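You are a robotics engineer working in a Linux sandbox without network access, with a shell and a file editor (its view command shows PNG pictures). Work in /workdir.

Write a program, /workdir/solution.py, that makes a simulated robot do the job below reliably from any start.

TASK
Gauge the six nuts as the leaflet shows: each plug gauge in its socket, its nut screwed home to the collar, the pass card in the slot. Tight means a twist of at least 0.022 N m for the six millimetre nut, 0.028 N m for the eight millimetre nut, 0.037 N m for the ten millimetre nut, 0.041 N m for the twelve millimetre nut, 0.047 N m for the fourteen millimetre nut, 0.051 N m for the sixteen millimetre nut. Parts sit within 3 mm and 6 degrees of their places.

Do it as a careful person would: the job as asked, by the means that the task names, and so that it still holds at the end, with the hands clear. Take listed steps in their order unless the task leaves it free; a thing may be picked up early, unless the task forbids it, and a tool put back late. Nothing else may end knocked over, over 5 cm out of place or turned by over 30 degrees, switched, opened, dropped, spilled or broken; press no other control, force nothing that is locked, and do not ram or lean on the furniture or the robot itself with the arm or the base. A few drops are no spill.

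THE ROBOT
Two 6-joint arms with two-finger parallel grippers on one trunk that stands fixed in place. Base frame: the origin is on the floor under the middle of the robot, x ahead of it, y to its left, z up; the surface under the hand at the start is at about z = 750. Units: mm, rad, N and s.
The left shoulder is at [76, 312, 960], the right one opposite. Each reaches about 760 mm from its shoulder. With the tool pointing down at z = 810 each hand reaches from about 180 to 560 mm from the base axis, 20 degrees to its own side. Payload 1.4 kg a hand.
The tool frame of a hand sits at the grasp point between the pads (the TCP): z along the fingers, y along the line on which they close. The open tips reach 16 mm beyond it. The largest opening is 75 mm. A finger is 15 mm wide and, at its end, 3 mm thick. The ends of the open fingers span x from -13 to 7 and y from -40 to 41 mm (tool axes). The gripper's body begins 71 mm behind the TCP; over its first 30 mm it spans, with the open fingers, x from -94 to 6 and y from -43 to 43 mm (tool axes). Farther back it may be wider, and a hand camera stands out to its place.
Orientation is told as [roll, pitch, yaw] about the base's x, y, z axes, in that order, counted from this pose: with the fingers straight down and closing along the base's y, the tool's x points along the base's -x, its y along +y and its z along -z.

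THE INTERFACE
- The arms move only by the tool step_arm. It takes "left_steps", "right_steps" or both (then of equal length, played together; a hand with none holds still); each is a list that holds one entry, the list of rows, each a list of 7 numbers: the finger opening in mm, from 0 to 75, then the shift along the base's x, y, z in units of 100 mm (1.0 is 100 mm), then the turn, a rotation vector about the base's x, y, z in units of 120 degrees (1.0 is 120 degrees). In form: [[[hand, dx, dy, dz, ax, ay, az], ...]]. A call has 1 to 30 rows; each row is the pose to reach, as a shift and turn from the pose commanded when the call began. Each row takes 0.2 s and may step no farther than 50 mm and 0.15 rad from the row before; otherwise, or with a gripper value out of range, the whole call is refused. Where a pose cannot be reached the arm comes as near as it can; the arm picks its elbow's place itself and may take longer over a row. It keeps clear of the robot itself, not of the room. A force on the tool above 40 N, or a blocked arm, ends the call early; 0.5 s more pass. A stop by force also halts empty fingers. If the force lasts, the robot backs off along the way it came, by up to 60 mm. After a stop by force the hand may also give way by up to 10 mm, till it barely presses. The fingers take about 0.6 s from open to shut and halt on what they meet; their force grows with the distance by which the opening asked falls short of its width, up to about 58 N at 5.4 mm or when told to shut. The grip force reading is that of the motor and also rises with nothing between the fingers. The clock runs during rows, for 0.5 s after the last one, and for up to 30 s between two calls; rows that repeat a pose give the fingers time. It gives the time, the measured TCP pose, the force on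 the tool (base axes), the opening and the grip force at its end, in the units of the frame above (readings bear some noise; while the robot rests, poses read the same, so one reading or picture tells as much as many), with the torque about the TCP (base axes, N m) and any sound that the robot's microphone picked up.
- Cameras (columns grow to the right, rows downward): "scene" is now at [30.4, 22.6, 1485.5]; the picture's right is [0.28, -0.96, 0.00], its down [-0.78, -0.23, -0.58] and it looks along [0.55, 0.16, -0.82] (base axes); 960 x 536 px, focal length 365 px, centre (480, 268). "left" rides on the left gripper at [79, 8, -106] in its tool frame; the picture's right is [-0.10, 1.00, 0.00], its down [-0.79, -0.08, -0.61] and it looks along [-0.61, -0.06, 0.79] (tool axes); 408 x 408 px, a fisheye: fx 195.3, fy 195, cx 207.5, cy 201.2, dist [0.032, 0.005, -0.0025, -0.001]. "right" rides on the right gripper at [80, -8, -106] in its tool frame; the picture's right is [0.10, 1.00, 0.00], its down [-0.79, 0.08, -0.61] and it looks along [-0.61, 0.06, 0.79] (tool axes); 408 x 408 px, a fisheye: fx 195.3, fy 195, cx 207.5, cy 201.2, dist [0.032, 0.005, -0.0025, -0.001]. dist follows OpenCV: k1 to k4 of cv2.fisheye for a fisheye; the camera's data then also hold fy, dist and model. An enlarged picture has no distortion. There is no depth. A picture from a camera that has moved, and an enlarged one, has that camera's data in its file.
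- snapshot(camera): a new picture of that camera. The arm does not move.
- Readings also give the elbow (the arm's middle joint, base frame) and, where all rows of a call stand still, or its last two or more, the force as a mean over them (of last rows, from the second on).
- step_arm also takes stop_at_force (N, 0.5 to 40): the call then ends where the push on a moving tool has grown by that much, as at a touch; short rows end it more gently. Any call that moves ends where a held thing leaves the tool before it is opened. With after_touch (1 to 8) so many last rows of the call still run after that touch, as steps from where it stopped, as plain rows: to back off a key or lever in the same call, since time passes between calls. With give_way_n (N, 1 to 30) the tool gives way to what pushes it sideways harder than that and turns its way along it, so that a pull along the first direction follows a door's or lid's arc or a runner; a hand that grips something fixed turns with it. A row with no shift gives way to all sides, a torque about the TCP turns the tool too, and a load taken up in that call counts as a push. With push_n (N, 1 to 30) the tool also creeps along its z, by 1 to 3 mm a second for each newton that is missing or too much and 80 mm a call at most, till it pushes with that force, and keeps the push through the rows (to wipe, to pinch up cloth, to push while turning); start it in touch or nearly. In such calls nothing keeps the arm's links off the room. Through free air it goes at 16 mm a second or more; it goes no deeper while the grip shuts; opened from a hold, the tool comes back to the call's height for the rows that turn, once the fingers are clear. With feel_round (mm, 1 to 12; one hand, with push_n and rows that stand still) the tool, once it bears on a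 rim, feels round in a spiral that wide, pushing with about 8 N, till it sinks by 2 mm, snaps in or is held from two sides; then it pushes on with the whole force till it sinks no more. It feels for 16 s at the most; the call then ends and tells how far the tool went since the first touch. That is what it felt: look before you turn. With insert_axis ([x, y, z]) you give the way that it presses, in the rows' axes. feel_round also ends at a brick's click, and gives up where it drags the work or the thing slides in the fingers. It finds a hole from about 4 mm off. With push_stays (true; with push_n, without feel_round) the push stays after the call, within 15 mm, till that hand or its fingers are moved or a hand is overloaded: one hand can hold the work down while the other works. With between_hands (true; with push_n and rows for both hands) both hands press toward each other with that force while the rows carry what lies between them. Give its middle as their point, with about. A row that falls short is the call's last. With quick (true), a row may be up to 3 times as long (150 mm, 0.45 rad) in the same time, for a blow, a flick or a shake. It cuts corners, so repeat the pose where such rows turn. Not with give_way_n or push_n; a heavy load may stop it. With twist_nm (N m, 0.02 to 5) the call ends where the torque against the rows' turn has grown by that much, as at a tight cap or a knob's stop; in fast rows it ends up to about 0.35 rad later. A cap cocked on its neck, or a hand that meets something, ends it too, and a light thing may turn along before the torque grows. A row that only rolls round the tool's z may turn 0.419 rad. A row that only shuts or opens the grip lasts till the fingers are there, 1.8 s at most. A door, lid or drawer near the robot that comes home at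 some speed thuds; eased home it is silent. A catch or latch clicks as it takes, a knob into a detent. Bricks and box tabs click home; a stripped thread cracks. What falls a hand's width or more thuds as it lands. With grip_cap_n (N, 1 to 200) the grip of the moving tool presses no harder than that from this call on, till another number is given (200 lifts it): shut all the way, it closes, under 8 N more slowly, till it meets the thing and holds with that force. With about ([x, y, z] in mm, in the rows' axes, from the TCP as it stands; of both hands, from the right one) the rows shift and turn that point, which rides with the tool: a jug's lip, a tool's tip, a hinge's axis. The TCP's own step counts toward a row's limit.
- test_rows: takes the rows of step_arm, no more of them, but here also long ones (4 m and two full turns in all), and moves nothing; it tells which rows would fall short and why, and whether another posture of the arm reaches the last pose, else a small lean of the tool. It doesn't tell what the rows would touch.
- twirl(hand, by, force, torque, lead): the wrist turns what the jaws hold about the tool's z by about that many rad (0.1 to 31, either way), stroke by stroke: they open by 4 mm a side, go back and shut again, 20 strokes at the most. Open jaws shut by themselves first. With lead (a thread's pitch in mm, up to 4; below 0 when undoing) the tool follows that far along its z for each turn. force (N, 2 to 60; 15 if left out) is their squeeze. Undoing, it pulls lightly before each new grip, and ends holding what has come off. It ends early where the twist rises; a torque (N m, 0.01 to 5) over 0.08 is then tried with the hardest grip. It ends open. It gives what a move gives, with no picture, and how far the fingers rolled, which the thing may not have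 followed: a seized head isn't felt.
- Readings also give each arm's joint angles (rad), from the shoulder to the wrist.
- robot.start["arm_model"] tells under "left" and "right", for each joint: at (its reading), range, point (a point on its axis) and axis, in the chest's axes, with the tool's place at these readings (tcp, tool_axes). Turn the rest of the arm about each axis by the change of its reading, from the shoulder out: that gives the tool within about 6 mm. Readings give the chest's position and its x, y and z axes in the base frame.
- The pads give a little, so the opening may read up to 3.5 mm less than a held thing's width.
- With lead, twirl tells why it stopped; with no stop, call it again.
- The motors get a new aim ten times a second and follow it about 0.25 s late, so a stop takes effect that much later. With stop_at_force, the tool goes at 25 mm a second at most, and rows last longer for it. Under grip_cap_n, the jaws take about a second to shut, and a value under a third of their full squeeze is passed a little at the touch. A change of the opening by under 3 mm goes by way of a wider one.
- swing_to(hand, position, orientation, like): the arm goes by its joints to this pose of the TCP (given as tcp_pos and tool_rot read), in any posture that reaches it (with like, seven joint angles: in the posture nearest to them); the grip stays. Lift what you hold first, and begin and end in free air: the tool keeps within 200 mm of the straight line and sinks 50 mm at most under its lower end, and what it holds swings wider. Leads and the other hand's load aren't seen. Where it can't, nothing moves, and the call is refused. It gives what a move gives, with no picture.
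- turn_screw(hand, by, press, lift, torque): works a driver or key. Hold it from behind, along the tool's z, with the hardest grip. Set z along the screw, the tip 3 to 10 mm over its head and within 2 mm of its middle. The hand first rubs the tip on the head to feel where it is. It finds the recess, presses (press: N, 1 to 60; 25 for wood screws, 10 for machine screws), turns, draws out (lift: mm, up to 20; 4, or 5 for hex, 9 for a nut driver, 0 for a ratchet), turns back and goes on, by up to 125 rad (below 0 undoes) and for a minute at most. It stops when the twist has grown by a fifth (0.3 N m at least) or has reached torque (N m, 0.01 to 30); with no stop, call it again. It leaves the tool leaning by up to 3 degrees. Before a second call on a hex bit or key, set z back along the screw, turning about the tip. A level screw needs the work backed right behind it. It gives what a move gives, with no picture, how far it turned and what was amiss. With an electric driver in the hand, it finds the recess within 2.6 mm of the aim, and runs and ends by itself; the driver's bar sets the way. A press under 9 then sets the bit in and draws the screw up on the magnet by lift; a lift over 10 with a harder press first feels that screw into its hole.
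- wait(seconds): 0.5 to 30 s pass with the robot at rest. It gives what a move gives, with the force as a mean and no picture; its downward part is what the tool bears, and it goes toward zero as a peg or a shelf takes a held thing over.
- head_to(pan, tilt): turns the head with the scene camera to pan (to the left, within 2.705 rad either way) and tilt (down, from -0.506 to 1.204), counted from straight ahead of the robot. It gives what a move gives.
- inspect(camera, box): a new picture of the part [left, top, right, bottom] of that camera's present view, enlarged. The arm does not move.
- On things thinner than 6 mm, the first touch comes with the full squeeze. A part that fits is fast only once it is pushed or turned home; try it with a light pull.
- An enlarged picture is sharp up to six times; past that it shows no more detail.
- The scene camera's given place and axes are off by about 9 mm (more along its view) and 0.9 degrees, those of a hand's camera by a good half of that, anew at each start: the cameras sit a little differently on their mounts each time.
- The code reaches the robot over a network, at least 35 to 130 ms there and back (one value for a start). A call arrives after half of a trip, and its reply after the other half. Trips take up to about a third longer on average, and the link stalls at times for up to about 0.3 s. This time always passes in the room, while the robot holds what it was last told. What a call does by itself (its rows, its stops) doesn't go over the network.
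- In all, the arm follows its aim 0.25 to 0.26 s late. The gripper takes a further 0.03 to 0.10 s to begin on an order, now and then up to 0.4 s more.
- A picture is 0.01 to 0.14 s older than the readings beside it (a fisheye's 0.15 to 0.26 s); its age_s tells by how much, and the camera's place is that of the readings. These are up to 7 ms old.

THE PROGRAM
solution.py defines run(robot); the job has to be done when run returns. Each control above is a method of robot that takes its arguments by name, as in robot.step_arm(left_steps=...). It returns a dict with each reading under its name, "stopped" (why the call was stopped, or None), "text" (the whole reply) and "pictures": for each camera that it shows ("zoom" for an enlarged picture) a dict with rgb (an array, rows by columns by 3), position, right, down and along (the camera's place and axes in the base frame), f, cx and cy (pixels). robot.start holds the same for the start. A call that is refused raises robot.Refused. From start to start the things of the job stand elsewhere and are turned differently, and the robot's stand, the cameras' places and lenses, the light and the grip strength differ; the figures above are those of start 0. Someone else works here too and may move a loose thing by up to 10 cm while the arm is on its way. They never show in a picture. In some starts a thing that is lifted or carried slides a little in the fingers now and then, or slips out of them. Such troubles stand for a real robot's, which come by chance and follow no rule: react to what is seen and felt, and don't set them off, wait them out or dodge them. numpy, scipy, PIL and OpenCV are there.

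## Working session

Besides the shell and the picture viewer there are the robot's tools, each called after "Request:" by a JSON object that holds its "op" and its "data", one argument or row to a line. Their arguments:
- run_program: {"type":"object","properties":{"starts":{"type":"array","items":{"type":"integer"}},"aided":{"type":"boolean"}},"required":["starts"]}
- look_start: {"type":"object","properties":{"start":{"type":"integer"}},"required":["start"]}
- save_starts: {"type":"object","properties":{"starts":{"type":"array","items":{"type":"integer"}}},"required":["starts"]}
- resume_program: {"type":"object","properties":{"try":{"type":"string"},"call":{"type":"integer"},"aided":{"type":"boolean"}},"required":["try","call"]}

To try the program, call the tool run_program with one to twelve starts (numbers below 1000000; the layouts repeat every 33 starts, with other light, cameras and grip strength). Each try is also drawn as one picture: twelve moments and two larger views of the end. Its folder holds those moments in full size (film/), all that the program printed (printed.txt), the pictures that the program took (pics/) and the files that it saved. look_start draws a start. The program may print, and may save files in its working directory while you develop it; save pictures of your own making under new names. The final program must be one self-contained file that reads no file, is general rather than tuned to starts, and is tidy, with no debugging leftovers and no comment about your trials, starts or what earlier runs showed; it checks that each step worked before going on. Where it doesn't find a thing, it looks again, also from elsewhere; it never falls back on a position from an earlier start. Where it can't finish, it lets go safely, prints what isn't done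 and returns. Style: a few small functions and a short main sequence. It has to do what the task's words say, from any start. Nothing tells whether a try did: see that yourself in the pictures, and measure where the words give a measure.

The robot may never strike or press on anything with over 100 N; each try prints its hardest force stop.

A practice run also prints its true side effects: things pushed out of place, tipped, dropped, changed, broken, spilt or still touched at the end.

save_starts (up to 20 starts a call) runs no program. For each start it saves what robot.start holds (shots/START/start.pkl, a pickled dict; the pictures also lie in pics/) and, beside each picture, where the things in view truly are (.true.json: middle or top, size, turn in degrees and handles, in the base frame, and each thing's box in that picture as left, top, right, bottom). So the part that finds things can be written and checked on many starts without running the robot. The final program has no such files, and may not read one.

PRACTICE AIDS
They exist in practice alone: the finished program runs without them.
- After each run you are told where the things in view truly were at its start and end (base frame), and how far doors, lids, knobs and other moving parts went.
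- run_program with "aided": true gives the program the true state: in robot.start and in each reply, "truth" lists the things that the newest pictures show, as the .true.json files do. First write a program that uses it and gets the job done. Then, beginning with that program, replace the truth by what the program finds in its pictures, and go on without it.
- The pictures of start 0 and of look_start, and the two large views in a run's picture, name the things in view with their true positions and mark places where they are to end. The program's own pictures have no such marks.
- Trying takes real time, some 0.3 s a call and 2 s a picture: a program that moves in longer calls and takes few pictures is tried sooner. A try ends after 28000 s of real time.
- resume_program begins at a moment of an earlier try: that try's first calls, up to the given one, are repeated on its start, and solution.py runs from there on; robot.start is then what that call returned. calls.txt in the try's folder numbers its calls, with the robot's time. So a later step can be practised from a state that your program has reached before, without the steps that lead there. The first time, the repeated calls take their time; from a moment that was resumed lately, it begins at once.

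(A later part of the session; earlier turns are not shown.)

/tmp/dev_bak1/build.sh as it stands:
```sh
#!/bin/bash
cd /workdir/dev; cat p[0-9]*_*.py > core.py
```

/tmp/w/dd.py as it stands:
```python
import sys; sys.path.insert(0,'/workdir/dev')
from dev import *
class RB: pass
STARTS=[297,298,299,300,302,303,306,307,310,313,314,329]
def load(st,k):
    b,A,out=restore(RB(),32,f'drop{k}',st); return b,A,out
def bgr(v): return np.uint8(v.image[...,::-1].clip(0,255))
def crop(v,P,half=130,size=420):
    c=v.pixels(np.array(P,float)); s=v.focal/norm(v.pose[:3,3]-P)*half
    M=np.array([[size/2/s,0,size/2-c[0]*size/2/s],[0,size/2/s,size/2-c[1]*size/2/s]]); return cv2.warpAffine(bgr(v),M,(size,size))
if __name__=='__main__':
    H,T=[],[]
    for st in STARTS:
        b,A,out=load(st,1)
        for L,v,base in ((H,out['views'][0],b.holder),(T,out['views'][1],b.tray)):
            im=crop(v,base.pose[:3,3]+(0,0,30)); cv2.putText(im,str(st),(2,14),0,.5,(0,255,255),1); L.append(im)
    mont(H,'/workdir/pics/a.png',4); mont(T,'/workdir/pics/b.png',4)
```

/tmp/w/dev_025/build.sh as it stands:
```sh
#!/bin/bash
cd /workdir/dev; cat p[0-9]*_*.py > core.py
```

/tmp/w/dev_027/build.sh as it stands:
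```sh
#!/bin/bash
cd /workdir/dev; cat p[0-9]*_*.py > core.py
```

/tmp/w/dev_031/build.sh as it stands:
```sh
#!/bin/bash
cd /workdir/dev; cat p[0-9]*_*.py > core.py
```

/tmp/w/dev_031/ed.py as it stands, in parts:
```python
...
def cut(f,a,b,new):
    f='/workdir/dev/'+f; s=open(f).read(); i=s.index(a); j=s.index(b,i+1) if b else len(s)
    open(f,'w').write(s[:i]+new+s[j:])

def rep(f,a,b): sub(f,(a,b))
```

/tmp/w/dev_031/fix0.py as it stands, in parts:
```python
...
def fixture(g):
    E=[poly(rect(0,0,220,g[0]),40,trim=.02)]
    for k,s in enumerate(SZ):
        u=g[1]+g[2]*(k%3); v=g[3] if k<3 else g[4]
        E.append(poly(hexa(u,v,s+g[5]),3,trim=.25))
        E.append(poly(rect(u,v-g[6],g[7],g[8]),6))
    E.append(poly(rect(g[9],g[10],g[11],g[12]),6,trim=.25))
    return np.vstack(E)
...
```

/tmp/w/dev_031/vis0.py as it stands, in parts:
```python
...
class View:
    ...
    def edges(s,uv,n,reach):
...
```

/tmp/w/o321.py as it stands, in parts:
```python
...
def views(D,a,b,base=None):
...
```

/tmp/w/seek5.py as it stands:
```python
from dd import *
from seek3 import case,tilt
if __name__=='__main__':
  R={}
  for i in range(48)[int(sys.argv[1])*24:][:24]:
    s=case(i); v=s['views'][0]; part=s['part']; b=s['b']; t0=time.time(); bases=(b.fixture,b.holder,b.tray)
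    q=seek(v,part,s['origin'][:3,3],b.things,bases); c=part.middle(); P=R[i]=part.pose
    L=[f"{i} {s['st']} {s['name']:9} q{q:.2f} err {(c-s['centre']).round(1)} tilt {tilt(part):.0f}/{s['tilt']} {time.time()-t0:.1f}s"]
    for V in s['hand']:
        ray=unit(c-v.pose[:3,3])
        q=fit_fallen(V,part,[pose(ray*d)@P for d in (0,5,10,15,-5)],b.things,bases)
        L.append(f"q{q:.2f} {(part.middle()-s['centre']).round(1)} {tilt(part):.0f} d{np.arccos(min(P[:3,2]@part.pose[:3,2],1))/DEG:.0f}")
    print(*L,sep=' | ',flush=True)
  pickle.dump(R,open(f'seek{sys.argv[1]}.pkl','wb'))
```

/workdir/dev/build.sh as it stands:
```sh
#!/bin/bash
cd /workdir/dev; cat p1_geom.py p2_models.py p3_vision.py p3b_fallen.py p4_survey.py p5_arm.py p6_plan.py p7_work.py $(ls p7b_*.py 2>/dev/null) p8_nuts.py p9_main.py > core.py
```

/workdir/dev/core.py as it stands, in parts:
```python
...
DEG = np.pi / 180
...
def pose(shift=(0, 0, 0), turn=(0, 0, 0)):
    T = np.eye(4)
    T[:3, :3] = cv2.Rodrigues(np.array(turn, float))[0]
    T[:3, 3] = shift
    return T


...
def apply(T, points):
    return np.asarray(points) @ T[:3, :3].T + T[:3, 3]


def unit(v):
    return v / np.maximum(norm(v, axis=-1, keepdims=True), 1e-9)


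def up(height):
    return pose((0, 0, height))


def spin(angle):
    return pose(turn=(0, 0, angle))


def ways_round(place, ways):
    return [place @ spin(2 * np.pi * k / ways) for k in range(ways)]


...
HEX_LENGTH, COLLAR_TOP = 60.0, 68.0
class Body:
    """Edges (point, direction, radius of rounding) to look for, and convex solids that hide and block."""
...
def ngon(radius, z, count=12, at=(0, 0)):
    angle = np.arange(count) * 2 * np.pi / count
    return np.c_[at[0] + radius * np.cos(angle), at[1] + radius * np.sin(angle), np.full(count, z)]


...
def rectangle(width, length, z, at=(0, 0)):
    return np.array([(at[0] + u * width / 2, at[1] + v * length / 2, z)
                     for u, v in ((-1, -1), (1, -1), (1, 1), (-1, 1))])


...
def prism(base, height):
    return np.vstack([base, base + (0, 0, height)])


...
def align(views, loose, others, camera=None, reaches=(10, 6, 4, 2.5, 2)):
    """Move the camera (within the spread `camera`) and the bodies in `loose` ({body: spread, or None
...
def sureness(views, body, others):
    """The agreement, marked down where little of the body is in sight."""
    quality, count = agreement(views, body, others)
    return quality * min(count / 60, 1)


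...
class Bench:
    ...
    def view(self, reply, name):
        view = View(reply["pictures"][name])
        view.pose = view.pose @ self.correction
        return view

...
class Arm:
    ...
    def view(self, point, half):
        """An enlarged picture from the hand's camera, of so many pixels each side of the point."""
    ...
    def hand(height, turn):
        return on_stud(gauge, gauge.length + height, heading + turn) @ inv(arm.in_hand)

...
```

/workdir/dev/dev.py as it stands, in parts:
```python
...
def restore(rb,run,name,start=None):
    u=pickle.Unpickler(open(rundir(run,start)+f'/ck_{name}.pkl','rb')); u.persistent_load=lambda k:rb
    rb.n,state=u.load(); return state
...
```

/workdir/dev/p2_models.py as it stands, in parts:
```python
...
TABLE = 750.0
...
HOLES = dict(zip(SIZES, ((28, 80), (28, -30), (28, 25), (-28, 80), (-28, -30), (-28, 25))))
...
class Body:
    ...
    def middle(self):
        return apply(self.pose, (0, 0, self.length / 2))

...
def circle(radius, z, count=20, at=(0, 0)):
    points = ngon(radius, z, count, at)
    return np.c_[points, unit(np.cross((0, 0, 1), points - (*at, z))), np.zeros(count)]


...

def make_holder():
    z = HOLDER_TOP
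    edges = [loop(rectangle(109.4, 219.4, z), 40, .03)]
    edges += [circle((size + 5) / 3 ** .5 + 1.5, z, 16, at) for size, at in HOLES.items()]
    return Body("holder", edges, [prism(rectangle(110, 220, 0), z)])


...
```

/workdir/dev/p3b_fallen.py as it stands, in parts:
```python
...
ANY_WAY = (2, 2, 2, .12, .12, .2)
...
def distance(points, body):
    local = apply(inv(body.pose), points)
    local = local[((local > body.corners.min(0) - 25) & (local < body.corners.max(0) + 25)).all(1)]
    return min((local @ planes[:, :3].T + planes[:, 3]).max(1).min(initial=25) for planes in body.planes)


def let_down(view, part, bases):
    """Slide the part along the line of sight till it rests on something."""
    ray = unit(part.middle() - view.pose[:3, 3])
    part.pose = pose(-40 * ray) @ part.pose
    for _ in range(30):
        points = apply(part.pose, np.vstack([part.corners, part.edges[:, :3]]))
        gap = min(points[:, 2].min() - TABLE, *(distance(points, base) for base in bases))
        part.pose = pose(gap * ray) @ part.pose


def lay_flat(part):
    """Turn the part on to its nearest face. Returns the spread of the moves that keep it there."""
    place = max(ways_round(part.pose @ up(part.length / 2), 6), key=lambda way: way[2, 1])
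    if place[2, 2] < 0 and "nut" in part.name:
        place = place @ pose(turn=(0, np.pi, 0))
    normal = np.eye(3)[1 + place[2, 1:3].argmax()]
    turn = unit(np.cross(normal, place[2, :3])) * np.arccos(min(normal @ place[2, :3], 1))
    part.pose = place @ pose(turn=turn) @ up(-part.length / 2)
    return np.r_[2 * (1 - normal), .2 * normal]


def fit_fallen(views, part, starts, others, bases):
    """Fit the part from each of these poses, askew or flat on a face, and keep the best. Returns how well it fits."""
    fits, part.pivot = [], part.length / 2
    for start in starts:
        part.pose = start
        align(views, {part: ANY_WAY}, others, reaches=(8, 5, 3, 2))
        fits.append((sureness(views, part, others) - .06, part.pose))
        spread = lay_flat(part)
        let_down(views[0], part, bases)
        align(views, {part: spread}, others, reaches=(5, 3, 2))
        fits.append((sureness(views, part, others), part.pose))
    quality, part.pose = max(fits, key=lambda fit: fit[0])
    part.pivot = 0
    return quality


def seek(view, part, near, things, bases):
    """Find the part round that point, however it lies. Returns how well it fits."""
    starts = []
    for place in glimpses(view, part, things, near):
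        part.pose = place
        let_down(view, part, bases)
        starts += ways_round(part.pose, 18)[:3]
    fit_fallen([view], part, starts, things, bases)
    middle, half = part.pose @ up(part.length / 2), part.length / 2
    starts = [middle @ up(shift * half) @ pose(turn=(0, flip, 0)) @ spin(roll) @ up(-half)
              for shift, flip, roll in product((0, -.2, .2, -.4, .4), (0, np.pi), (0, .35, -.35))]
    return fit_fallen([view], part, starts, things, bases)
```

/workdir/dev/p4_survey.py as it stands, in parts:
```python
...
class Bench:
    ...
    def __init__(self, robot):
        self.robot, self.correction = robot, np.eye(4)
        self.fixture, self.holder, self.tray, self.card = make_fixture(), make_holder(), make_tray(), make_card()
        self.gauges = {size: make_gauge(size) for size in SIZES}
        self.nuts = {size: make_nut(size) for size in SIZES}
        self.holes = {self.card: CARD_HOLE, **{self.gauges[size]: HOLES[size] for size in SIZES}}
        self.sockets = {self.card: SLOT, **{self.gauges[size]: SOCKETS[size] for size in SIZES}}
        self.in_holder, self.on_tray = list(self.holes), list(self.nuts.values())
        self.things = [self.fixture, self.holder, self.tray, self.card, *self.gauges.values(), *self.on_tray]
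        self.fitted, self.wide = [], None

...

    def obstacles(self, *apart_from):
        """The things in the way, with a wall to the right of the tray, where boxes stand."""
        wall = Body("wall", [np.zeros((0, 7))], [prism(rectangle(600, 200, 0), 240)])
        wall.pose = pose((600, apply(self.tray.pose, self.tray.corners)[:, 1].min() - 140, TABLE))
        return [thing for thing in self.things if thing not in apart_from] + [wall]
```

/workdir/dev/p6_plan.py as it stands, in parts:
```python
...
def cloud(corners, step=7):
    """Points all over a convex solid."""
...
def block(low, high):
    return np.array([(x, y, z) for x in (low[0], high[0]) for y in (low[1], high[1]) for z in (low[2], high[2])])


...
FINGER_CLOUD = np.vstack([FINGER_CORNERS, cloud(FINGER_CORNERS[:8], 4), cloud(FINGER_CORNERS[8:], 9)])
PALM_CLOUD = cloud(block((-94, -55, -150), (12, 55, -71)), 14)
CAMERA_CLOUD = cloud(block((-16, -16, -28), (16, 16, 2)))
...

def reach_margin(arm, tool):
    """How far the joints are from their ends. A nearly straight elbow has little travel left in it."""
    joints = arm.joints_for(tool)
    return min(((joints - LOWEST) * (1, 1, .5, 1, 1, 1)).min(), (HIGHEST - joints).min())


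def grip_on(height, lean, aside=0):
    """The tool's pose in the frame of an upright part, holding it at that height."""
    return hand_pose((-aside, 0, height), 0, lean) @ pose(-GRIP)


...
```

```bash
cd /workdir/dev; python3 - <<'E'
from ed import *
cut('p3b_fallen.py','def let_down','def lay_flat','''def gap_under(part, bases):
    """How far the part floats over what could bear it. Its foot may dip into a hole of the holder."""
    points = apply(part.pose, np.vstack([part.corners, part.edges[:, :3]]))
    gaps = [points[:, 2].min() - TABLE]
    for base in bases:
        clear = np.ones(len(points), bool)
        for size, at in HOLES.items() if base.name == "holder" and "gauge" in part.name else ():
            clear &= norm(points[:, :2] - apply(base.pose, (*at, 0))[:2], axis=1) > hole_radius(size) + 1
        gaps.append(distance(points[clear], base))
    return min(gaps)


def let_down(view, part, bases):
    """Slide the part along the line of sight till it rests on something."""
    ray = unit(part.middle() - view.pose[:3, 3])
    part.pose = pose(-40 * ray) @ part.pose
    for _ in range(12):
        part.pose = pose(gap_under(part, bases) * ray) @ part.pose


''')
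cut('p3b_fallen.py','def lay_flat','def seek','''def lay_flat(part):
    """Turn the part on to its nearest face. Returns the spread of the moves that keep it there."""
    place = max(ways_round(part.pose @ up(part.length / 2), 6), key=lambda way: way[2, 1])
    normal = np.eye(3)[1 + place[2, 1:3].argmax()]
    turn = unit(np.cross(normal, place[2, :3])) * np.arccos(min(normal @ place[2, :3], 1))
    part.pose = place @ pose(turn=turn) @ up(-part.length / 2)
    return np.r_[2 * (1 - normal), .2 * normal]


def fit_fallen(views, part, starts, others, bases):
    """Fit the part from each of these poses, askew or flat on a face, and keep the best. Returns how well it fits."""
    fits, part.pivot = [], part.length / 2
    for start in (start for start in starts if start[2, 2] > -.4):
        part.pose = start
        align(views, {part: ANY_WAY}, others, reaches=(8, 5, 3, 2))
        fits.append((sureness(views, part, others) - .04 - .02 * abs(gap_under(part, bases)), part.pose))
        spread = lay_flat(part)
        let_down(views[0], part, bases)
        align(views, {part: spread}, others, reaches=(5, 3, 2))
        fits.append((sureness(views, part, others), part.pose))
    quality, part.pose = max(fits, key=lambda fit: fit[0])
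    part.pivot = 0
    return quality


''')
rep('p2_models.py','''def make_holder():''','''def hole_radius(size):
    return (size + 5) / 3 ** .5 + 1.5


def make_holder():''')
rep('p2_models.py','circle((size + 5) / 3 ** .5 + 1.5, z, 16, at)','circle(hole_radius(size), z, 16, at)')
E
./build.sh; cd /tmp/w; sed -i 's/q=fit_fallen(V,part,/q=fit_fallen(V+[v],part,/' seek5.py
(python3 seek5.py 0 > s1a.txt 2>&1 &); python3 seek5.py 1 > s1b.txt 2>&1; sleep 15; cat s1a.txt s1b.txt
```

```text
0 297 M8 gauge  q0.79 err [-2.  -0.8 18.6] tilt 22/0 2.2s | q0.46 [ 7.2 -5.1 -3.3] 0 d22 | q0.52 [-0.3  0.1 18.6] 0 d22
1 297 M14 nut   q0.87 err [0.2 0.2 0. ] tilt 0/0 1.6s | q0.77 [0.4 0.  0. ] 0 d0
2 297 M16 gauge q0.91 err [ 0.  -0.5  1. ] tilt 91/90 2.5s | q0.87 [ 0.6 -0.4  0.5] 90 d1 | q0.88 [-0.2 -0.6  0.5] 90 d1
3 297 M6 nut    q0.81 err [-0.3  0.2  0. ] tilt 0/0 1.3s | q0.67 [-0.5  0.1  0. ] 0 d0 | q0.63 [-0.3  0.1  0. ] 0 d0
4 298 M12 gauge q0.87 err [-0.4  0.2  0.5] tilt 90/90 2.6s | q0.87 [-0.3  0.2  0.5] 90 d0
5 298 M10 nut   q0.82 err [-0.1 -1.   0. ] tilt 0/0 1.5s | q0.83 [-0.2 -0.6  0. ] 0 d0 | q0.76 [-0.3 -0.7  0. ] 0 d0
6 298 M8 gauge  q0.66 err [-1.6  0.8  9.5] tilt 12/6 2.1s | q0.74 [-0.5  0.7  0.4] 6 d6 | q0.56 [-2.6  2.4 -5.7] 0 d12
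7 298 M12 nut   q0.85 err [ 0.2 -0.4  0. ] tilt 0/0 1.4s | q0.83 [ 0.2 -0.5  0. ] 0 d0 | q0.79 [-0.2 -0.4  0. ] 0 d0
8 299 M6 gauge  q0.66 err [  1.1 -46.9  -5. ] tilt 90/90 2.6s
9 299 M6 nut    q0.88 err [-0.2  0.4  0.7] tilt 0/0 1.5s | q0.74 [-0.3  0.3  0.8] 0 d0 | q0.69 [-0.  -0.   1.4] 0 d0
10 299 M8 gauge  q0.93 err [0.3 0.3 0.5] tilt 90/90 2.6s | q0.86 [0.4 0.4 0.5] 90 d0 | q0.84 [0.1 0.3 0.5] 90 d0
11 299 M16 nut   q0.87 err [-0.1  0.6  0. ] tilt 90/90 2.1s | q0.89 [-0.1  0.5  0. ] 90 d0 | q0.92 [-0.   0.4  0. ] 90 d0
12 300 M8 gauge  q0.96 err [0.2 0.7 0.1] tilt 0/0 2.3s | q0.87 [-0.2  0.5  0.1] 0 d0 | q0.84 [-0.1  0.6  0.1] 0 d0
13 300 M14 nut   q0.94 err [-0.3 -0.5  0. ] tilt 0/0 1.7s | q0.88 [-0.3 -0.4  0. ] 0 d0 | q0.81 [-0.3 -0.4  0. ] 0 d0
14 300 M6 gauge  q0.67 err [-89.5  -1.5  32.5] tilt 0/90 2.2s | q0.57 [-87.7  -0.9  32.5] 0 d0
Traceback (most recent call last):
  File "/tmp/w/seek5.py", line 11, in <module>
    q=fit_fallen(V+[v],part,[pose(ray*d)@P for d in (0,5,10,15,-5)],b.things,bases)
  File "/workdir/dev/core.py", line 470, in fit_fallen
    quality, part.pose = max(fits, key=lambda fit: fit[0])
                         ~~~^^^^^^^^^^^^^^^^^^^^^^^^^^^^^^
ValueError: max() iterable argument is empty
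24 306 M10 gauge q0.61 err [-1.9 -0.3  4.6] tilt 95/95 2.6s
25 306 M8 nut    q0.89 err [-0.   0.6 -0.5] tilt 90/90 1.8s | q0.88 [ 0.1  0.5 -0.5] 90 d0
26 306 M14 gauge q0.95 err [ 0.7 -0.   0. ] tilt 0/0 2.1s
27 306 M6 nut    q0.82 err [0.2 0.4 0. ] tilt 0/0 1.3s | q0.74 [0.  0.1 0. ] 0 d0 | q0.71 [-0.3  1.   0.1] 5 d5
28 307 M10 gauge q0.88 err [-0.5  0.2  0.9] tilt 92/90 2.6s
29 307 M10 nut   q0.89 err [0.1 0.1 0. ] tilt 0/0 1.5s
30 307 M14 gauge q0.92 err [-0.1  0.1  0.5] tilt 90/90 2.5s | q0.93 [-0.2  0.1  0.5] 90 d0 | q0.91 [-0.1  0.1  0.5] 90 d0
31 307 M14 nut   q0.95 err [-0.4  0.2  0. ] tilt 0/0 1.5s
32 310 M10 gauge q0.76 err [-1.4  0.7  1.2] tilt 90/90 2.5s
33 310 M14 nut   q0.86 err [-0.4  0.6  0.9] tilt 90/90 1.9s | q0.78 [-0.3 -0.  -0.5] 90 d0 | q0.75 [ 0.1 -0.2 -0.7] 90 d0
34 310 M16 gauge q0.98 err [0.8 0.7 0.5] tilt 90/90 2.5s | q0.90 [ 0.1 -0.2  0.5] 90 d0 | q0.87 [0.4 0.4 0.5] 90 d0
35 310 M8 nut    q0.93 err [ 0.  -0.6 -0.5] tilt 90/90 1.6s | q0.90 [ 0.  -0.6 -0.5] 90 d0
36 313 M14 gauge q0.95 err [0.8 0.5 0.5] tilt 90/90 2.6s | q0.87 [0.9 0.5 0.4] 91 d1
37 313 M6 nut    q0.96 err [-0.2  0.7  0. ] tilt 90/90 1.9s | q0.83 [-0.2  0.8  0. ] 90 d1 | q0.85 [-0.3  0.5  0. ] 90 d0
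38 313 M12 gauge q0.70 err [-6.3 -9.2 15. ] tilt 58/73 2.0s
39 313 M14 nut   q0.92 err [0.  0.2 0. ] tilt 90/90 1.8s | q0.89 [ 0.  -0.3  0. ] 90 d0 | q0.92 [ 0.2 -0.1  0. ] 90 d0
40 314 M10 gauge q0.81 err [-7.5  1.   0.5] tilt 90/90 2.6s
41 314 M8 nut    q0.89 err [0.3 0.  0. ] tilt 0/0 1.4s | q0.77 [ 0.3 -0.   0. ] 0 d0
42 314 M12 gauge q0.88 err [-1.1 -0.2  0.6] tilt 89/90 2.4s
43 314 M12 nut   q0.80 err [-0.  -0.2  0. ] tilt 0/0 1.4s | q0.83 [-0.1 -0.2  0. ] 0 d0
44 329 M10 gauge q0.94 err [0.  0.  0.5] tilt 90/90 2.5s | q0.84 [-0.2 -0.   0.5] 90 d0 | q0.89 [-0.1  0.1  0.5] 90 d0
45 329 M12 nut   q0.60 err [-0.7 -0.4  0. ] tilt 0/0 1.5s | q0.58 [-0.9  0.1  0. ] 0 d0 | q0.56 [-1.2 -0.5  0. ] 0 d0
46 329 M16 gauge q0.91 err [-0.8  0.   1.3] tilt 89/90 2.5s | q0.85 [-0.1  0.5  0.5] 90 d1 | q0.92 [-0.1  0.6  0.5] 90 d1
47 329 M14 nut   q0.86 err [-0.2 -0.7  0. ] tilt 90/90 1.8s | q0.89 [-0.3 -0.9  0. ] 90 d0 | q0.84 [-0.1 -1.2  0. ] 90 d0
```

```bash
cd /workdir/dev; python3 - <<'E'
from ed import *
rep('p3b_fallen.py','''    normal = np.eye(3)[1 + place[2, 1:3].argmax()]''','''    normal = np.eye(3)[1 + place[2, 1:3].argmax()]''')
cut('p3b_fallen.py','def lay_flat','def seek','''def alike(part):
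    """The poses in which the part would look the same. A nut may be turned end for end."""
    turned = part.pose @ pose((0, 0, part.length), (0, np.pi, 0))
    return ways_round(part.pose, 6) + (ways_round(turned, 6) if "nut" in part.name else [])


def lay_flat(part):
    """Turn the part on to its nearest face. Returns the spread of the moves that keep it there."""
    place = max(alike(part), key=lambda way: way[2, 1] + way[2, 2]) @ up(part.length / 2)
    normal = np.eye(3)[1 + place[2, 1:3].argmax()]
    turn = unit(np.cross(normal, place[2, :3])) * np.arccos(min(normal @ place[2, :3], 1))
    part.pose = place @ pose(turn=turn) @ up(-part.length / 2)
    return np.r_[2 * (1 - normal), .2 * normal]


def fit_fallen(views, part, starts, others, bases):
    """Fit the part from each of these poses, askew or flat on a face, and keep the best. Returns how well it fits."""
    fits, part.pivot = [], part.length / 2
    for start in starts:
        part.pose = start
        align(views, {part: ANY_WAY}, others, reaches=(8, 5, 3, 2))
        if max(way[2, 2] for way in alike(part)) > -.4:
            fits.append((sureness(views, part, others) - .04 - .02 * abs(gap_under(part, bases)), part.pose))
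        spread = lay_flat(part)
        let_down(views[0], part, bases)
        align(views, {part: spread}, others, reaches=(5, 3, 2))
        fits.append((sureness(views, part, others), part.pose))
    quality, part.pose = max(fits, key=lambda fit: fit[0])
    part.pivot = 0
    return quality


''')
# clearance with a little grace for the fingertips, and the wrist
cut('p6_plan.py','PALM_CLOUD =','def reach_margin','''PALM_CLOUD = np.vstack([cloud(block((-94, -55, -150), (12, 55, -71)), 14),
                        cloud(block((-90, -45, -220), (0, 45, -150)), 20)])
CAMERA_CLOUD = cloud(block((-16, -16, -28), (16, 16, 2)))


def clearance(arm, tool, opening, things, graze=0):
    """The room round the open hand. The fingers may graze so many mm of what is under them."""
    finger = FINGER_CLOUD + (0, opening / 2, 0)
    points = np.vstack([apply(up(graze) @ tool, np.vstack([finger, finger * (1, -1, 1)])),
                        apply(tool, PALM_CLOUD), apply(tool @ arm.camera, CAMERA_CLOUD)])
    return min(points[:, 2].min() - TABLE, *(distance(points, thing) for thing in things if thing.pose is not None))


''')
cut('p4_survey.py','    def obstacles',None,'''    def obstacles(self, *apart_from):
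        """The things in the way, with walls behind them and to their right, where the leaflet and boxes stand."""
        corners = np.vstack([apply(base.pose, base.corners) for base in self.bases])
        walls = [Body("wall", [np.zeros((0, 7))], [prism(rectangle(width, length, 0), 240)])
                 for width, length in ((600, 200), (200, 1400))]
        walls[0].pose = pose((600, corners[:, 1].min() - 140, TABLE))
        walls[1].pose = pose((corners[:, 0].max() + 125, 0, TABLE))
        return [thing for thing in self.things if thing not in apart_from] + walls


''')
rep('p4_survey.py','''        self.things = [self.fixture, self.holder, self.tray, self.card, *self.gauges.values(), *self.on_tray]
        self.fitted, self.wide = [], None''','''        self.bases = (self.fixture, self.holder, self.tray)
        self.things = [*self.bases, self.card, *self.gauges.values(), *self.on_tray]
        self.fitted, self.fallen, self.wide = [], {}, None''')
open('p7b_raise.py','w').write('''# ---------------------------------------------------------------- standing a fallen part up again

def snug(part):
    """An opening that just clears the part's corners."""
    return 1.16 * part.width + 8


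def room_at(arm, part, tool, things):
    reach = 70 * min(reach_margin(arm, at) for at in (tool, up(40) @ tool))
    return min(reach, clearance(arm, tool, snug(part), things, 3)) if reach > 2.5 else reach


def fallen_grips(arms, part, things):
    """Best first: the arm, the way round and the grip (its turn, height and lean), across flats or corners."""
    options, span = [], min(part.length, HEX_LENGTH)
    for source, turn, lean in product(alike(part), (0, 30 * DEG), np.arange(-150, 151, 5) * DEG):
        if (source @ spin(turn) @ grip_on(0, lean))[2, 2] < -.7:
            for arm, share in product(arms, (.25, .55, .85)):
                grip = grip_on(share * span, lean, np.sign(lean) * (12.5 - part.width / 2))
                tool = source @ spin(turn) @ grip
                merit = room_at(arm, part, tool, things)
                if merit > 2.5:
                    merit += .2 * room_at(arm, part, up(10) @ tool, things) - 2 * tool[2, 2] - 2 * abs(share - .6)
                    options.append((merit, arm, source, turn, lean, grip))
    return [option[1:] for option in sorted(options, key=lambda option: -option[0])]


def free_spots(bench, part):
    """Places on the bench in front of the fixture that nothing stands on."""
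    spots = [bench.fixture.pose @ pose((u, -140, 0)) for u in (0, -45, 45)]
    others = [thing for thing in bench.things if thing is not part and thing.pose is not None]
    return [spot for spot in spots if all(distance(apply(spot, ngon(30, 5)), thing) > 15 for thing in others)]


''')
E
./build.sh; cd /tmp/w; cat > pl1.py <<'E'
from dd import *
from seek3 import case
def layouts():
    """(bench, arms) after the survey for all the dev runs at hand"""
    seen={}
    for run,tag in ((32,'survey'),(27,'M16ga'),(25,'M16ga'),(20,'M16ga')):
        for d in sorted(glob.glob(f'/workdir/runs/{run:03d}_start*')):
            st=int(d.split('start')[1])
            if st%33 in seen or st==54 or not os.path.exists(d+f'/ck_{tag}.pkl'): continue
            b,A=restore(RB(),run,tag,st); fresh(b,A); seen[st%33]=(b,A)
    return dict(sorted(seen.items()))
def fresh(b,A):
    b.bases=(b.fixture,b.holder,b.tray); b.fallen={}; b.wide=None; b.robot=None
    for a in A: a.robot=None; a.lens.image=None
if __name__=='__main__':
    L=layouts(); print(list(L)); pickle.dump(L,open('layouts.pkl','wb'))
E
python3 pl1.py; cat > pl2.py <<'E'
from dd import *
L=pickle.load(open('layouts.pkl','rb'))
# which lying directions at the spot can be stood up directly, and standing-up leans
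seenF=set()
for k,(b,A) in L.items():
    key=tuple((b.fixture.pose[:2,3]/50).round())
    if key in seenF: continue
    seenF.add(key); print('L',k,b.fixture.pose[:2,3].round())
    for part in (b.gauges[6],b.nuts[6],b.nuts[16]):
        things=b.obstacles(part); spots=free_spots(b,part); span=min(part.length,60); out=[]
        leans=[l for l in np.arange(-70,71,5) if abs(l)>35]
        G={l:grip_on(.85*span,l*DEG,np.sign(l)*(12.5-part.width/2)) for l in leans}
        stand={(i,l):max(room_at(a,part,t@G[l],things) for s in spots[:1] for t in ways_round(s,12)) for i,a in enumerate(A) for l in leans}
        for d in ways_round(spots[0]@up(part.width/2),12):
            best=max(min(stand[i,l],room_at(a,part,d@pose(turn=(0,np.pi/2,0))@up(-part.length/2)@spin(np.pi*(l<0))@G[l],things)) for i,a in enumerate(A) for l in leans)
            out.append('%3.0f'%best if best>-9 else '  .')
        print('  %-9s'%part.name,len(spots),*out,'| stand',[l for l in leans if stand[0,l]>2.5],[l for l in leans if stand[1,l]>2.5],flush=True)
E
python3 pl2.py | sed 's/np.int64(\([-0-9]*\))/\1/g'
```

```text
[0, 1, 2, 3, 4, 5, 6, 7, 8, 9, 10, 11, 12, 13, 14, 15, 16, 17, 18, 19, 20, 22, 23, 24, 25, 26, 27, 28, 29, 30, 31, 32]
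L 0 [480.  10.]
  M6 gauge  3   6   6   5   .   1   5  -1   7   7   6   7   7 | stand [-60, -55, -50, -45, -40, 40, 45, 50, 55, 60, 65] [-60, -55, -50, -45, -40, 40, 45, 50, 55, 60, 65]
  M6 nut    3   6   3  -1   .   1  -3  -3   6   7   6   7   6 | stand [-45, -40, 40, 45, 50] [-45, -40, 40, 45, 50]
  M16 nut   3   6   6   3   .  -2   5  -0   7   7   6   7   7 | stand [-55, -50, -45, -40, 40, 45, 50, 55, 60] [-55, -50, -45, -40, 40, 45, 50, 55, 60]
L 1 [ 485. -154.]
  M6 gauge  3   7   5   1   1   0   1   1   5   7   7   6   6 | stand [-60, -55, -50, -45, -40, 40, 45, 50, 55, 60, 65] [-60, -55, -50, -45, -40, 40, 45, 50, 55, 60, 65]
  M6 nut    3   7   2  -3  -3  -3  -1  -2   2   7   7   6   6 | stand [-45, -40, 40, 45, 50] [-45, -40, 40, 45, 50]
  M16 nut   3   7   5  -0  -0   2   1  -0   5   7   7   6   6 | stand [-55, -50, -45, -40, 40, 45, 50, 55, 60] [-55, -50, -45, -40, 40, 45, 50, 55, 60]
L 2 [ 483. -103.]
  M6 gauge  3   7   5   2   2   2   6   7   7   7   6   7   6 | stand [-50, -45, -40, 40, 45, 50, 55, 60, 65] [-60, -55, -50, -45, -40, 40, 45, 50, 55, 60, 65]
  M6 nut    3   7   3  -0  -5   1   1   5   7   7   6   7   6 | stand [-45, -40, 40, 45, 50] [-45, -40, 40, 45, 50]
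  M16 nut   3   7   5  -1  -1   1   6   7   7   7   6   7   6 | stand [-55, -50, -45, -40, 40, 45, 50, 55, 60] [-55, -50, -45, -40, 40, 45, 50, 55, 60]
L 3 [ 423. -149.]
  M6 gauge  3   7   6   0   1   5   6   7   7   7   7   5   6 | stand [-60, -55, -50, -45, -40, 40, 45, 50, 55, 60, 65] [-60, -55, -50, -45, -40, 40, 45, 50, 55, 60, 65]
  M6 nut    3   7   2   0   2   0   2   7   7   7   7   6   6 | stand [-45, -40, 40, 45, 50] [-45, -40, 40, 45, 50]
  M16 nut   3   7   5  -4  -0   5   6   7   7   7   7   5   6 | stand [-55, -50, -45, -40, 40, 45, 50, 55, 60] [-55, -50, -45, -40, 40, 45, 50, 55, 60]
L 4 [442. -86.]
  M6 gauge  3   7   6   0   0   5   6   7   7   7   7   7   6 | stand [-60, -55, -50, -45, -40, 40, 45, 50, 55, 60, 65] [-60, -55, -50, -45, -40, 40, 45, 50, 55, 60, 65]
  M6 nut    3   7   3   1   1  -1  -0   6   7   7   7   7   6 | stand [-45, -40, 40, 45, 50] [-45, -40, 40, 45, 50]
  M16 nut   3   7   6  -1  -2   5   6   7   7   7   7   7   6 | stand [-55, -50, -45, -40, 40, 45, 50, 55, 60] [-55, -50, -45, -40, 40, 45, 50, 55, 60]
L 5 [535. -53.]
  M6 gauge  2   6   6   0   .   5   5   0   6   7   6   7   6 | stand [-60, -55, -50, -45, -40, 40, 45, 50, 55, 60, 65] [-60, -55, -50, -45, -40, 40, 45, 50, 55, 60, 65]
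  M6 nut    2   4   3  -3   .   .  -6  -5   6   7   6   7   6 | stand [-45, -40, 40, 45, 50] [-45, -40, 40, 45, 50]
  M16 nut   2   7   6  -3   .  -2   5   0   6   7   6   7   6 | stand [-55, -50, -45, -40, 40, 45, 50, 55, 60] [-55, -50, -45, -40, 40, 45, 50, 55, 60]
L 6 [ 544. -132.]
  M6 gauge  3   7   6   0   1  -5   6   7   7   7   6   6   6 | stand [-45, -40, 40, 45, 50, 55, 60, 65] [-60, -55, -50, -45, -40, 40, 45, 50, 55, 60, 65]
  M6 nut    3   7   2  -2  -3  -3  -1   7   7   7   6   6   6 | stand [40, 45, 50] [-45, -40, 40, 45, 50]
  M16 nut   3   7   5  -4  -4  -7   6   7   7   7   6   6   6 | stand [-40, 40, 45, 50, 55, 60] [-55, -50, -45, -40, 40, 45, 50, 55, 60]
L 7 [481. -32.]
  M6 gauge  3   5   5   0   2   5   5   5   7   7   6   7   6 | stand [-60, -55, -50, -45, -40, 40, 45, 50, 55, 60, 65] [-60, -55, -50, -45, -40, 40, 45, 50, 55, 60, 65]
  M6 nut    3   3   4  -1  -1   2   2  -1   0   7   6   7   6 | stand [-45, -40, 40, 45, 50] [-45, -40, 40, 45, 50]
  M16 nut   3   5   5   2   1   5   5   1   6   7   6   7   6 | stand [-55, -50, -45, -40, 40, 45, 50, 55, 60] [-55, -50, -45, -40, 40, 45, 50, 55, 60]
L 8 [533. -99.]
  M6 gauge  3   7   6   0   .   .   6   4   7   7   6   7   6 | stand [-45, -40, 40, 45, 50, 55, 60, 65] [-60, -55, -50, -45, -40, 40, 45, 50, 55, 60, 65]
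  M6 nut    3   7   3   1  -7   .  -0   1   6   7   6   6   6 | stand [-45, -40, 40, 45, 50] [-45, -40, 40, 45, 50]
  M16 nut   3   7   6  -2   .   .   6   2   7   7   6   7   6 | stand [-45, -40, 40, 45, 50, 55, 60] [-55, -50, -45, -40, 40, 45, 50, 55, 60]
L 9 [528.   7.]
  M6 gauge  3   5   5  -0   .   0   6   6   6   7   6   7   7 | stand [-60, -55, -50, -45, -40, 40, 45, 50, 55, 60, 65] [-60, -55, -50, -45, -40, 40, 45, 50, 55, 60, 65]
  M6 nut    3   3   3  -7   .  -4  -0   6   6   7   6   7   6 | stand [-45, -40, 40, 45, 50] [-45, -40, 40, 45, 50]
  M16 nut   3   5   5  -2   .  -2   6   6   6   7   6   7   7 | stand [-55, -50, -45, -40, 40, 45, 50, 55, 60] [-55, -50, -45, -40, 40, 45, 50, 55, 60]
L 12 [438. -56.]
  M6 gauge  3   5   6   5   0   5   6   7   7   7   7   7   6 | stand [-60, -55, -50, -45, -40, 40, 45, 50, 55, 60, 65] [-60, -55, -50, -45, -40, 40, 45, 50, 55, 60, 65]
  M6 nut    3   3   2   2   1   2   2   2   7   7   7   7   6 | stand [-45, -40, 40, 45, 50] [-45, -40, 40, 45, 50]
  M16 nut   3   5   5   1  -2   5   6   7   7   7   7   7   6 | stand [-55, -50, -45, -40, 40, 45, 50, 55, 60] [-55, -50, -45, -40, 40, 45, 50, 55, 60]
L 20 [437.  12.]
  M6 gauge  3   5   5   5   2   5   5   3   6   7   7   7   7 | stand [-60, -55, -50, -45, -40, 40, 45, 50, 55, 60, 65] [-60, -55, -50, -45, -40, 40, 45, 50, 55, 60, 65]
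  M6 nut    3   3   2   1   1   0   1  -1   6   7   7   7   7 | stand [-45, -40, 40, 45, 50] [-45, -40, 40, 45, 50]
  M16 nut   3   5   5   5   1   3   5   3   6   7   7   7   7 | stand [-55, -50, -45, -40, 40, 45, 50, 55, 60] [-55, -50, -45, -40, 40, 45, 50, 55, 60]
L 24 [431.  56.]
  M6 gauge  3   7   5   5   1   2   5   5   6   7   7   7   7 | stand [-60, -55, -50, -45, -40, 40, 45, 50, 55, 60, 65] [-60, -55, -50, -45, -40, 40, 45, 50, 55, 60, 65]
  M6 nut    3   1   3   1   1   0   1   1   6   7   7   7   7 | stand [-45, -40, 40, 45, 50] [-45, -40, 40, 45, 50]
  M16 nut   3   7   5   5   0  -2   5   5   6   7   7   7   7 | stand [-55, -50, -45, -40, 40, 45, 50, 55, 60] [-55, -50, -45, -40, 40, 45, 50, 55, 60]
L 26 [424. -48.]
  M6 gauge  3   5   6   5   0   5   6   7   7   7   7   7   6 | stand [-60, -55, -50, -45, -40, 40, 45, 50, 55, 60, 65] [-60, -55, -50, -45, -40, 40, 45, 50, 55, 60, 65]
  M6 nut    3   3   2  -2  -1   2   2   2   7   7   7   7   6 | stand [-45, -40, 40, 45, 50] [-45, -40, 40, 45, 50]
  M16 nut   3   5   5   5  -2   5   5   7   7   7   7   7   6 | stand [-55, -50, -45, -40, 40, 45, 50, 55, 60] [-55, -50, -45, -40, 40, 45, 50, 55, 60]
L 32 [488.  71.]
  M6 gauge  3   6   6   5  -4   0   5   0   5   7   7   7   7 | stand [-60, -55, -50, -45, -40, 40, 45, 50, 55, 60, 65] [-60, -55, -50, -45, -40, 40, 45, 50, 55, 60, 65]
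  M6 nut    3   6   4   1  -1   1   2   1   2   7   6   7   7 | stand [-45, -40, 40, 45, 50] [-45, -40, 40, 45, 50]
  M16 nut   3   6   6   5  -5   2   2   1   5   7   7   7   7 | stand [-55, -50, -45, -40, 40, 45, 50, 55, 60] [-55, -50, -45, -40, 40, 45, 50, 55, 60]
```

```bash
cd /workdir/dev; ls -la; wc -l p*.py; cat build.sh
```

```text
total 47764
drwxr-xr-x 3 agent agent     4096 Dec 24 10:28 .
drwxr-xr-x 7 agent agent     4096 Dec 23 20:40 ..
drwxr-xr-x 2 agent agent     4096 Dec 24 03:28 __pycache__
-rw-r--r-- 1 agent agent     3973 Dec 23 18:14 arm0.py
-rwxr-xr-x 1 agent agent      188 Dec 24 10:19 build.sh
-rw-r--r-- 1 agent agent    74120 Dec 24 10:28 core.py
-rw-r--r-- 1 agent agent     2478 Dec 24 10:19 dev.py
-rw-r--r-- 1 agent agent 48495314 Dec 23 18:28 dims.pkl
-rw-r--r-- 1 agent agent     1250 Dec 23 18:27 dims.py
-rw-r--r-- 1 agent agent     2573 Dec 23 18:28 dims2.py
-rw-r--r-- 1 agent agent      348 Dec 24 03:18 ed.py
-rw-r--r-- 1 agent agent     1985 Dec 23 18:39 fing0.py
-rw-r--r-- 1 agent agent     3692 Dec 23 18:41 fing1.py
-rw-r--r-- 1 agent agent     1587 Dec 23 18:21 fix0.py
-rw-r--r-- 1 agent agent    72265 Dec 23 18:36 fix6.pkl
-rw-r--r-- 1 agent agent     1052 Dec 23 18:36 fix6.py
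-rw-r--r-- 1 agent agent      952 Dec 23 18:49 fric0.py
-rw-r--r-- 1 agent agent      841 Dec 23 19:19 fric1.py
-rw-r--r-- 1 agent agent      252 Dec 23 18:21 g.pkl
-rw-r--r-- 1 agent agent     2589 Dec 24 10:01 h_drop.py
-rw-r--r-- 1 agent agent     5041 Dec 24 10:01 hooks.py
-rw-r--r-- 1 agent agent      999 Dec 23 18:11 kin0.py
-rw-r--r-- 1 agent agent     2551 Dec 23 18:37 kin1.py
-rw-r--r-- 1 agent agent     1549 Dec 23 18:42 kin2.py
-rw-r--r-- 1 agent agent      881 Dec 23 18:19 mont.py
-rw-r--r-- 1 agent agent      482 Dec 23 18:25 ortho0.py
-rw-r--r-- 1 agent agent     2149 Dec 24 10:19 p1_geom.py
-rw-r--r-- 1 agent agent     6539 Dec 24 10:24 p2_models.py
-rw-r--r-- 1 agent agent     8575 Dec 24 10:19 p3_vision.py
-rw-r--r-- 1 agent agent     5510 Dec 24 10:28 p3b_fallen.py
-rw-r--r-- 1 agent agent    11949 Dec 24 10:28 p4_survey.py
-rw-r--r-- 1 agent agent    10350 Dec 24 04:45 p5_arm.py
-rw-r--r-- 1 agent agent     4765 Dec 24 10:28 p6_plan.py
-rw-r--r-- 1 agent agent    11933 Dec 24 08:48 p7_work.py
-rw-r--r-- 1 agent agent     1745 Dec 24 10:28 p7b_raise.py
-rw-r--r-- 1 agent agent     5258 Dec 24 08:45 p8_nuts.py
-rw-r--r-- 1 agent agent     5347 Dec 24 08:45 p9_main.py
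-rw-r--r-- 1 agent agent      698 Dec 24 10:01 pack.py
-rw-r--r-- 1 agent agent     1241 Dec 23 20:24 t_cal.py
-rw-r--r-- 1 agent agent      898 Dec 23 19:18 t_card.py
-rw-r--r-- 1 agent agent      292 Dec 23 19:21 t_lay.py
-rw-r--r-- 1 agent agent     1186 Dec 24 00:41 t_mc.py
-rw-r--r-- 1 agent agent      342 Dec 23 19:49 t_pic.py
-rw-r--r-- 1 agent agent     1170 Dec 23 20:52 t_plan.py
-rw-r--r-- 1 agent agent      778 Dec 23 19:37 t_rest.py
-rw-r--r-- 1 agent agent     1227 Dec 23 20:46 t_sur.py
-rw-r--r-- 1 agent agent      650 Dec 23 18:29 t_wide.py
-rw-r--r-- 1 agent agent     1393 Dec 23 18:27 tools.py
-rw-r--r-- 1 agent agent      722 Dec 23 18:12 util.py
-rw-r--r-- 1 agent agent     5850 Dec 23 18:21 vis0.py
-rw-r--r-- 1 agent agent      542 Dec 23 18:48 vm.py
   79 p1_geom.py
  147 p2_models.py
  164 p3_vision.py
  105 p3b_fallen.py
  226 p4_survey.py
  210 p5_arm.py
   98 p6_plan.py
  284 p7_work.py
   34 p7b_raise.py
  125 p8_nuts.py
  129 p9_main.py
   15 pack.py
 1616 total
#!/bin/bash
cd /workdir/dev; cat p1_geom.py p2_models.py p3_vision.py p3b_fallen.py p4_survey.py p5_arm.py p6_plan.py p7_work.py $(ls p7b_*.py 2>/dev/null) p8_nuts.py p9_main.py > core.py
```

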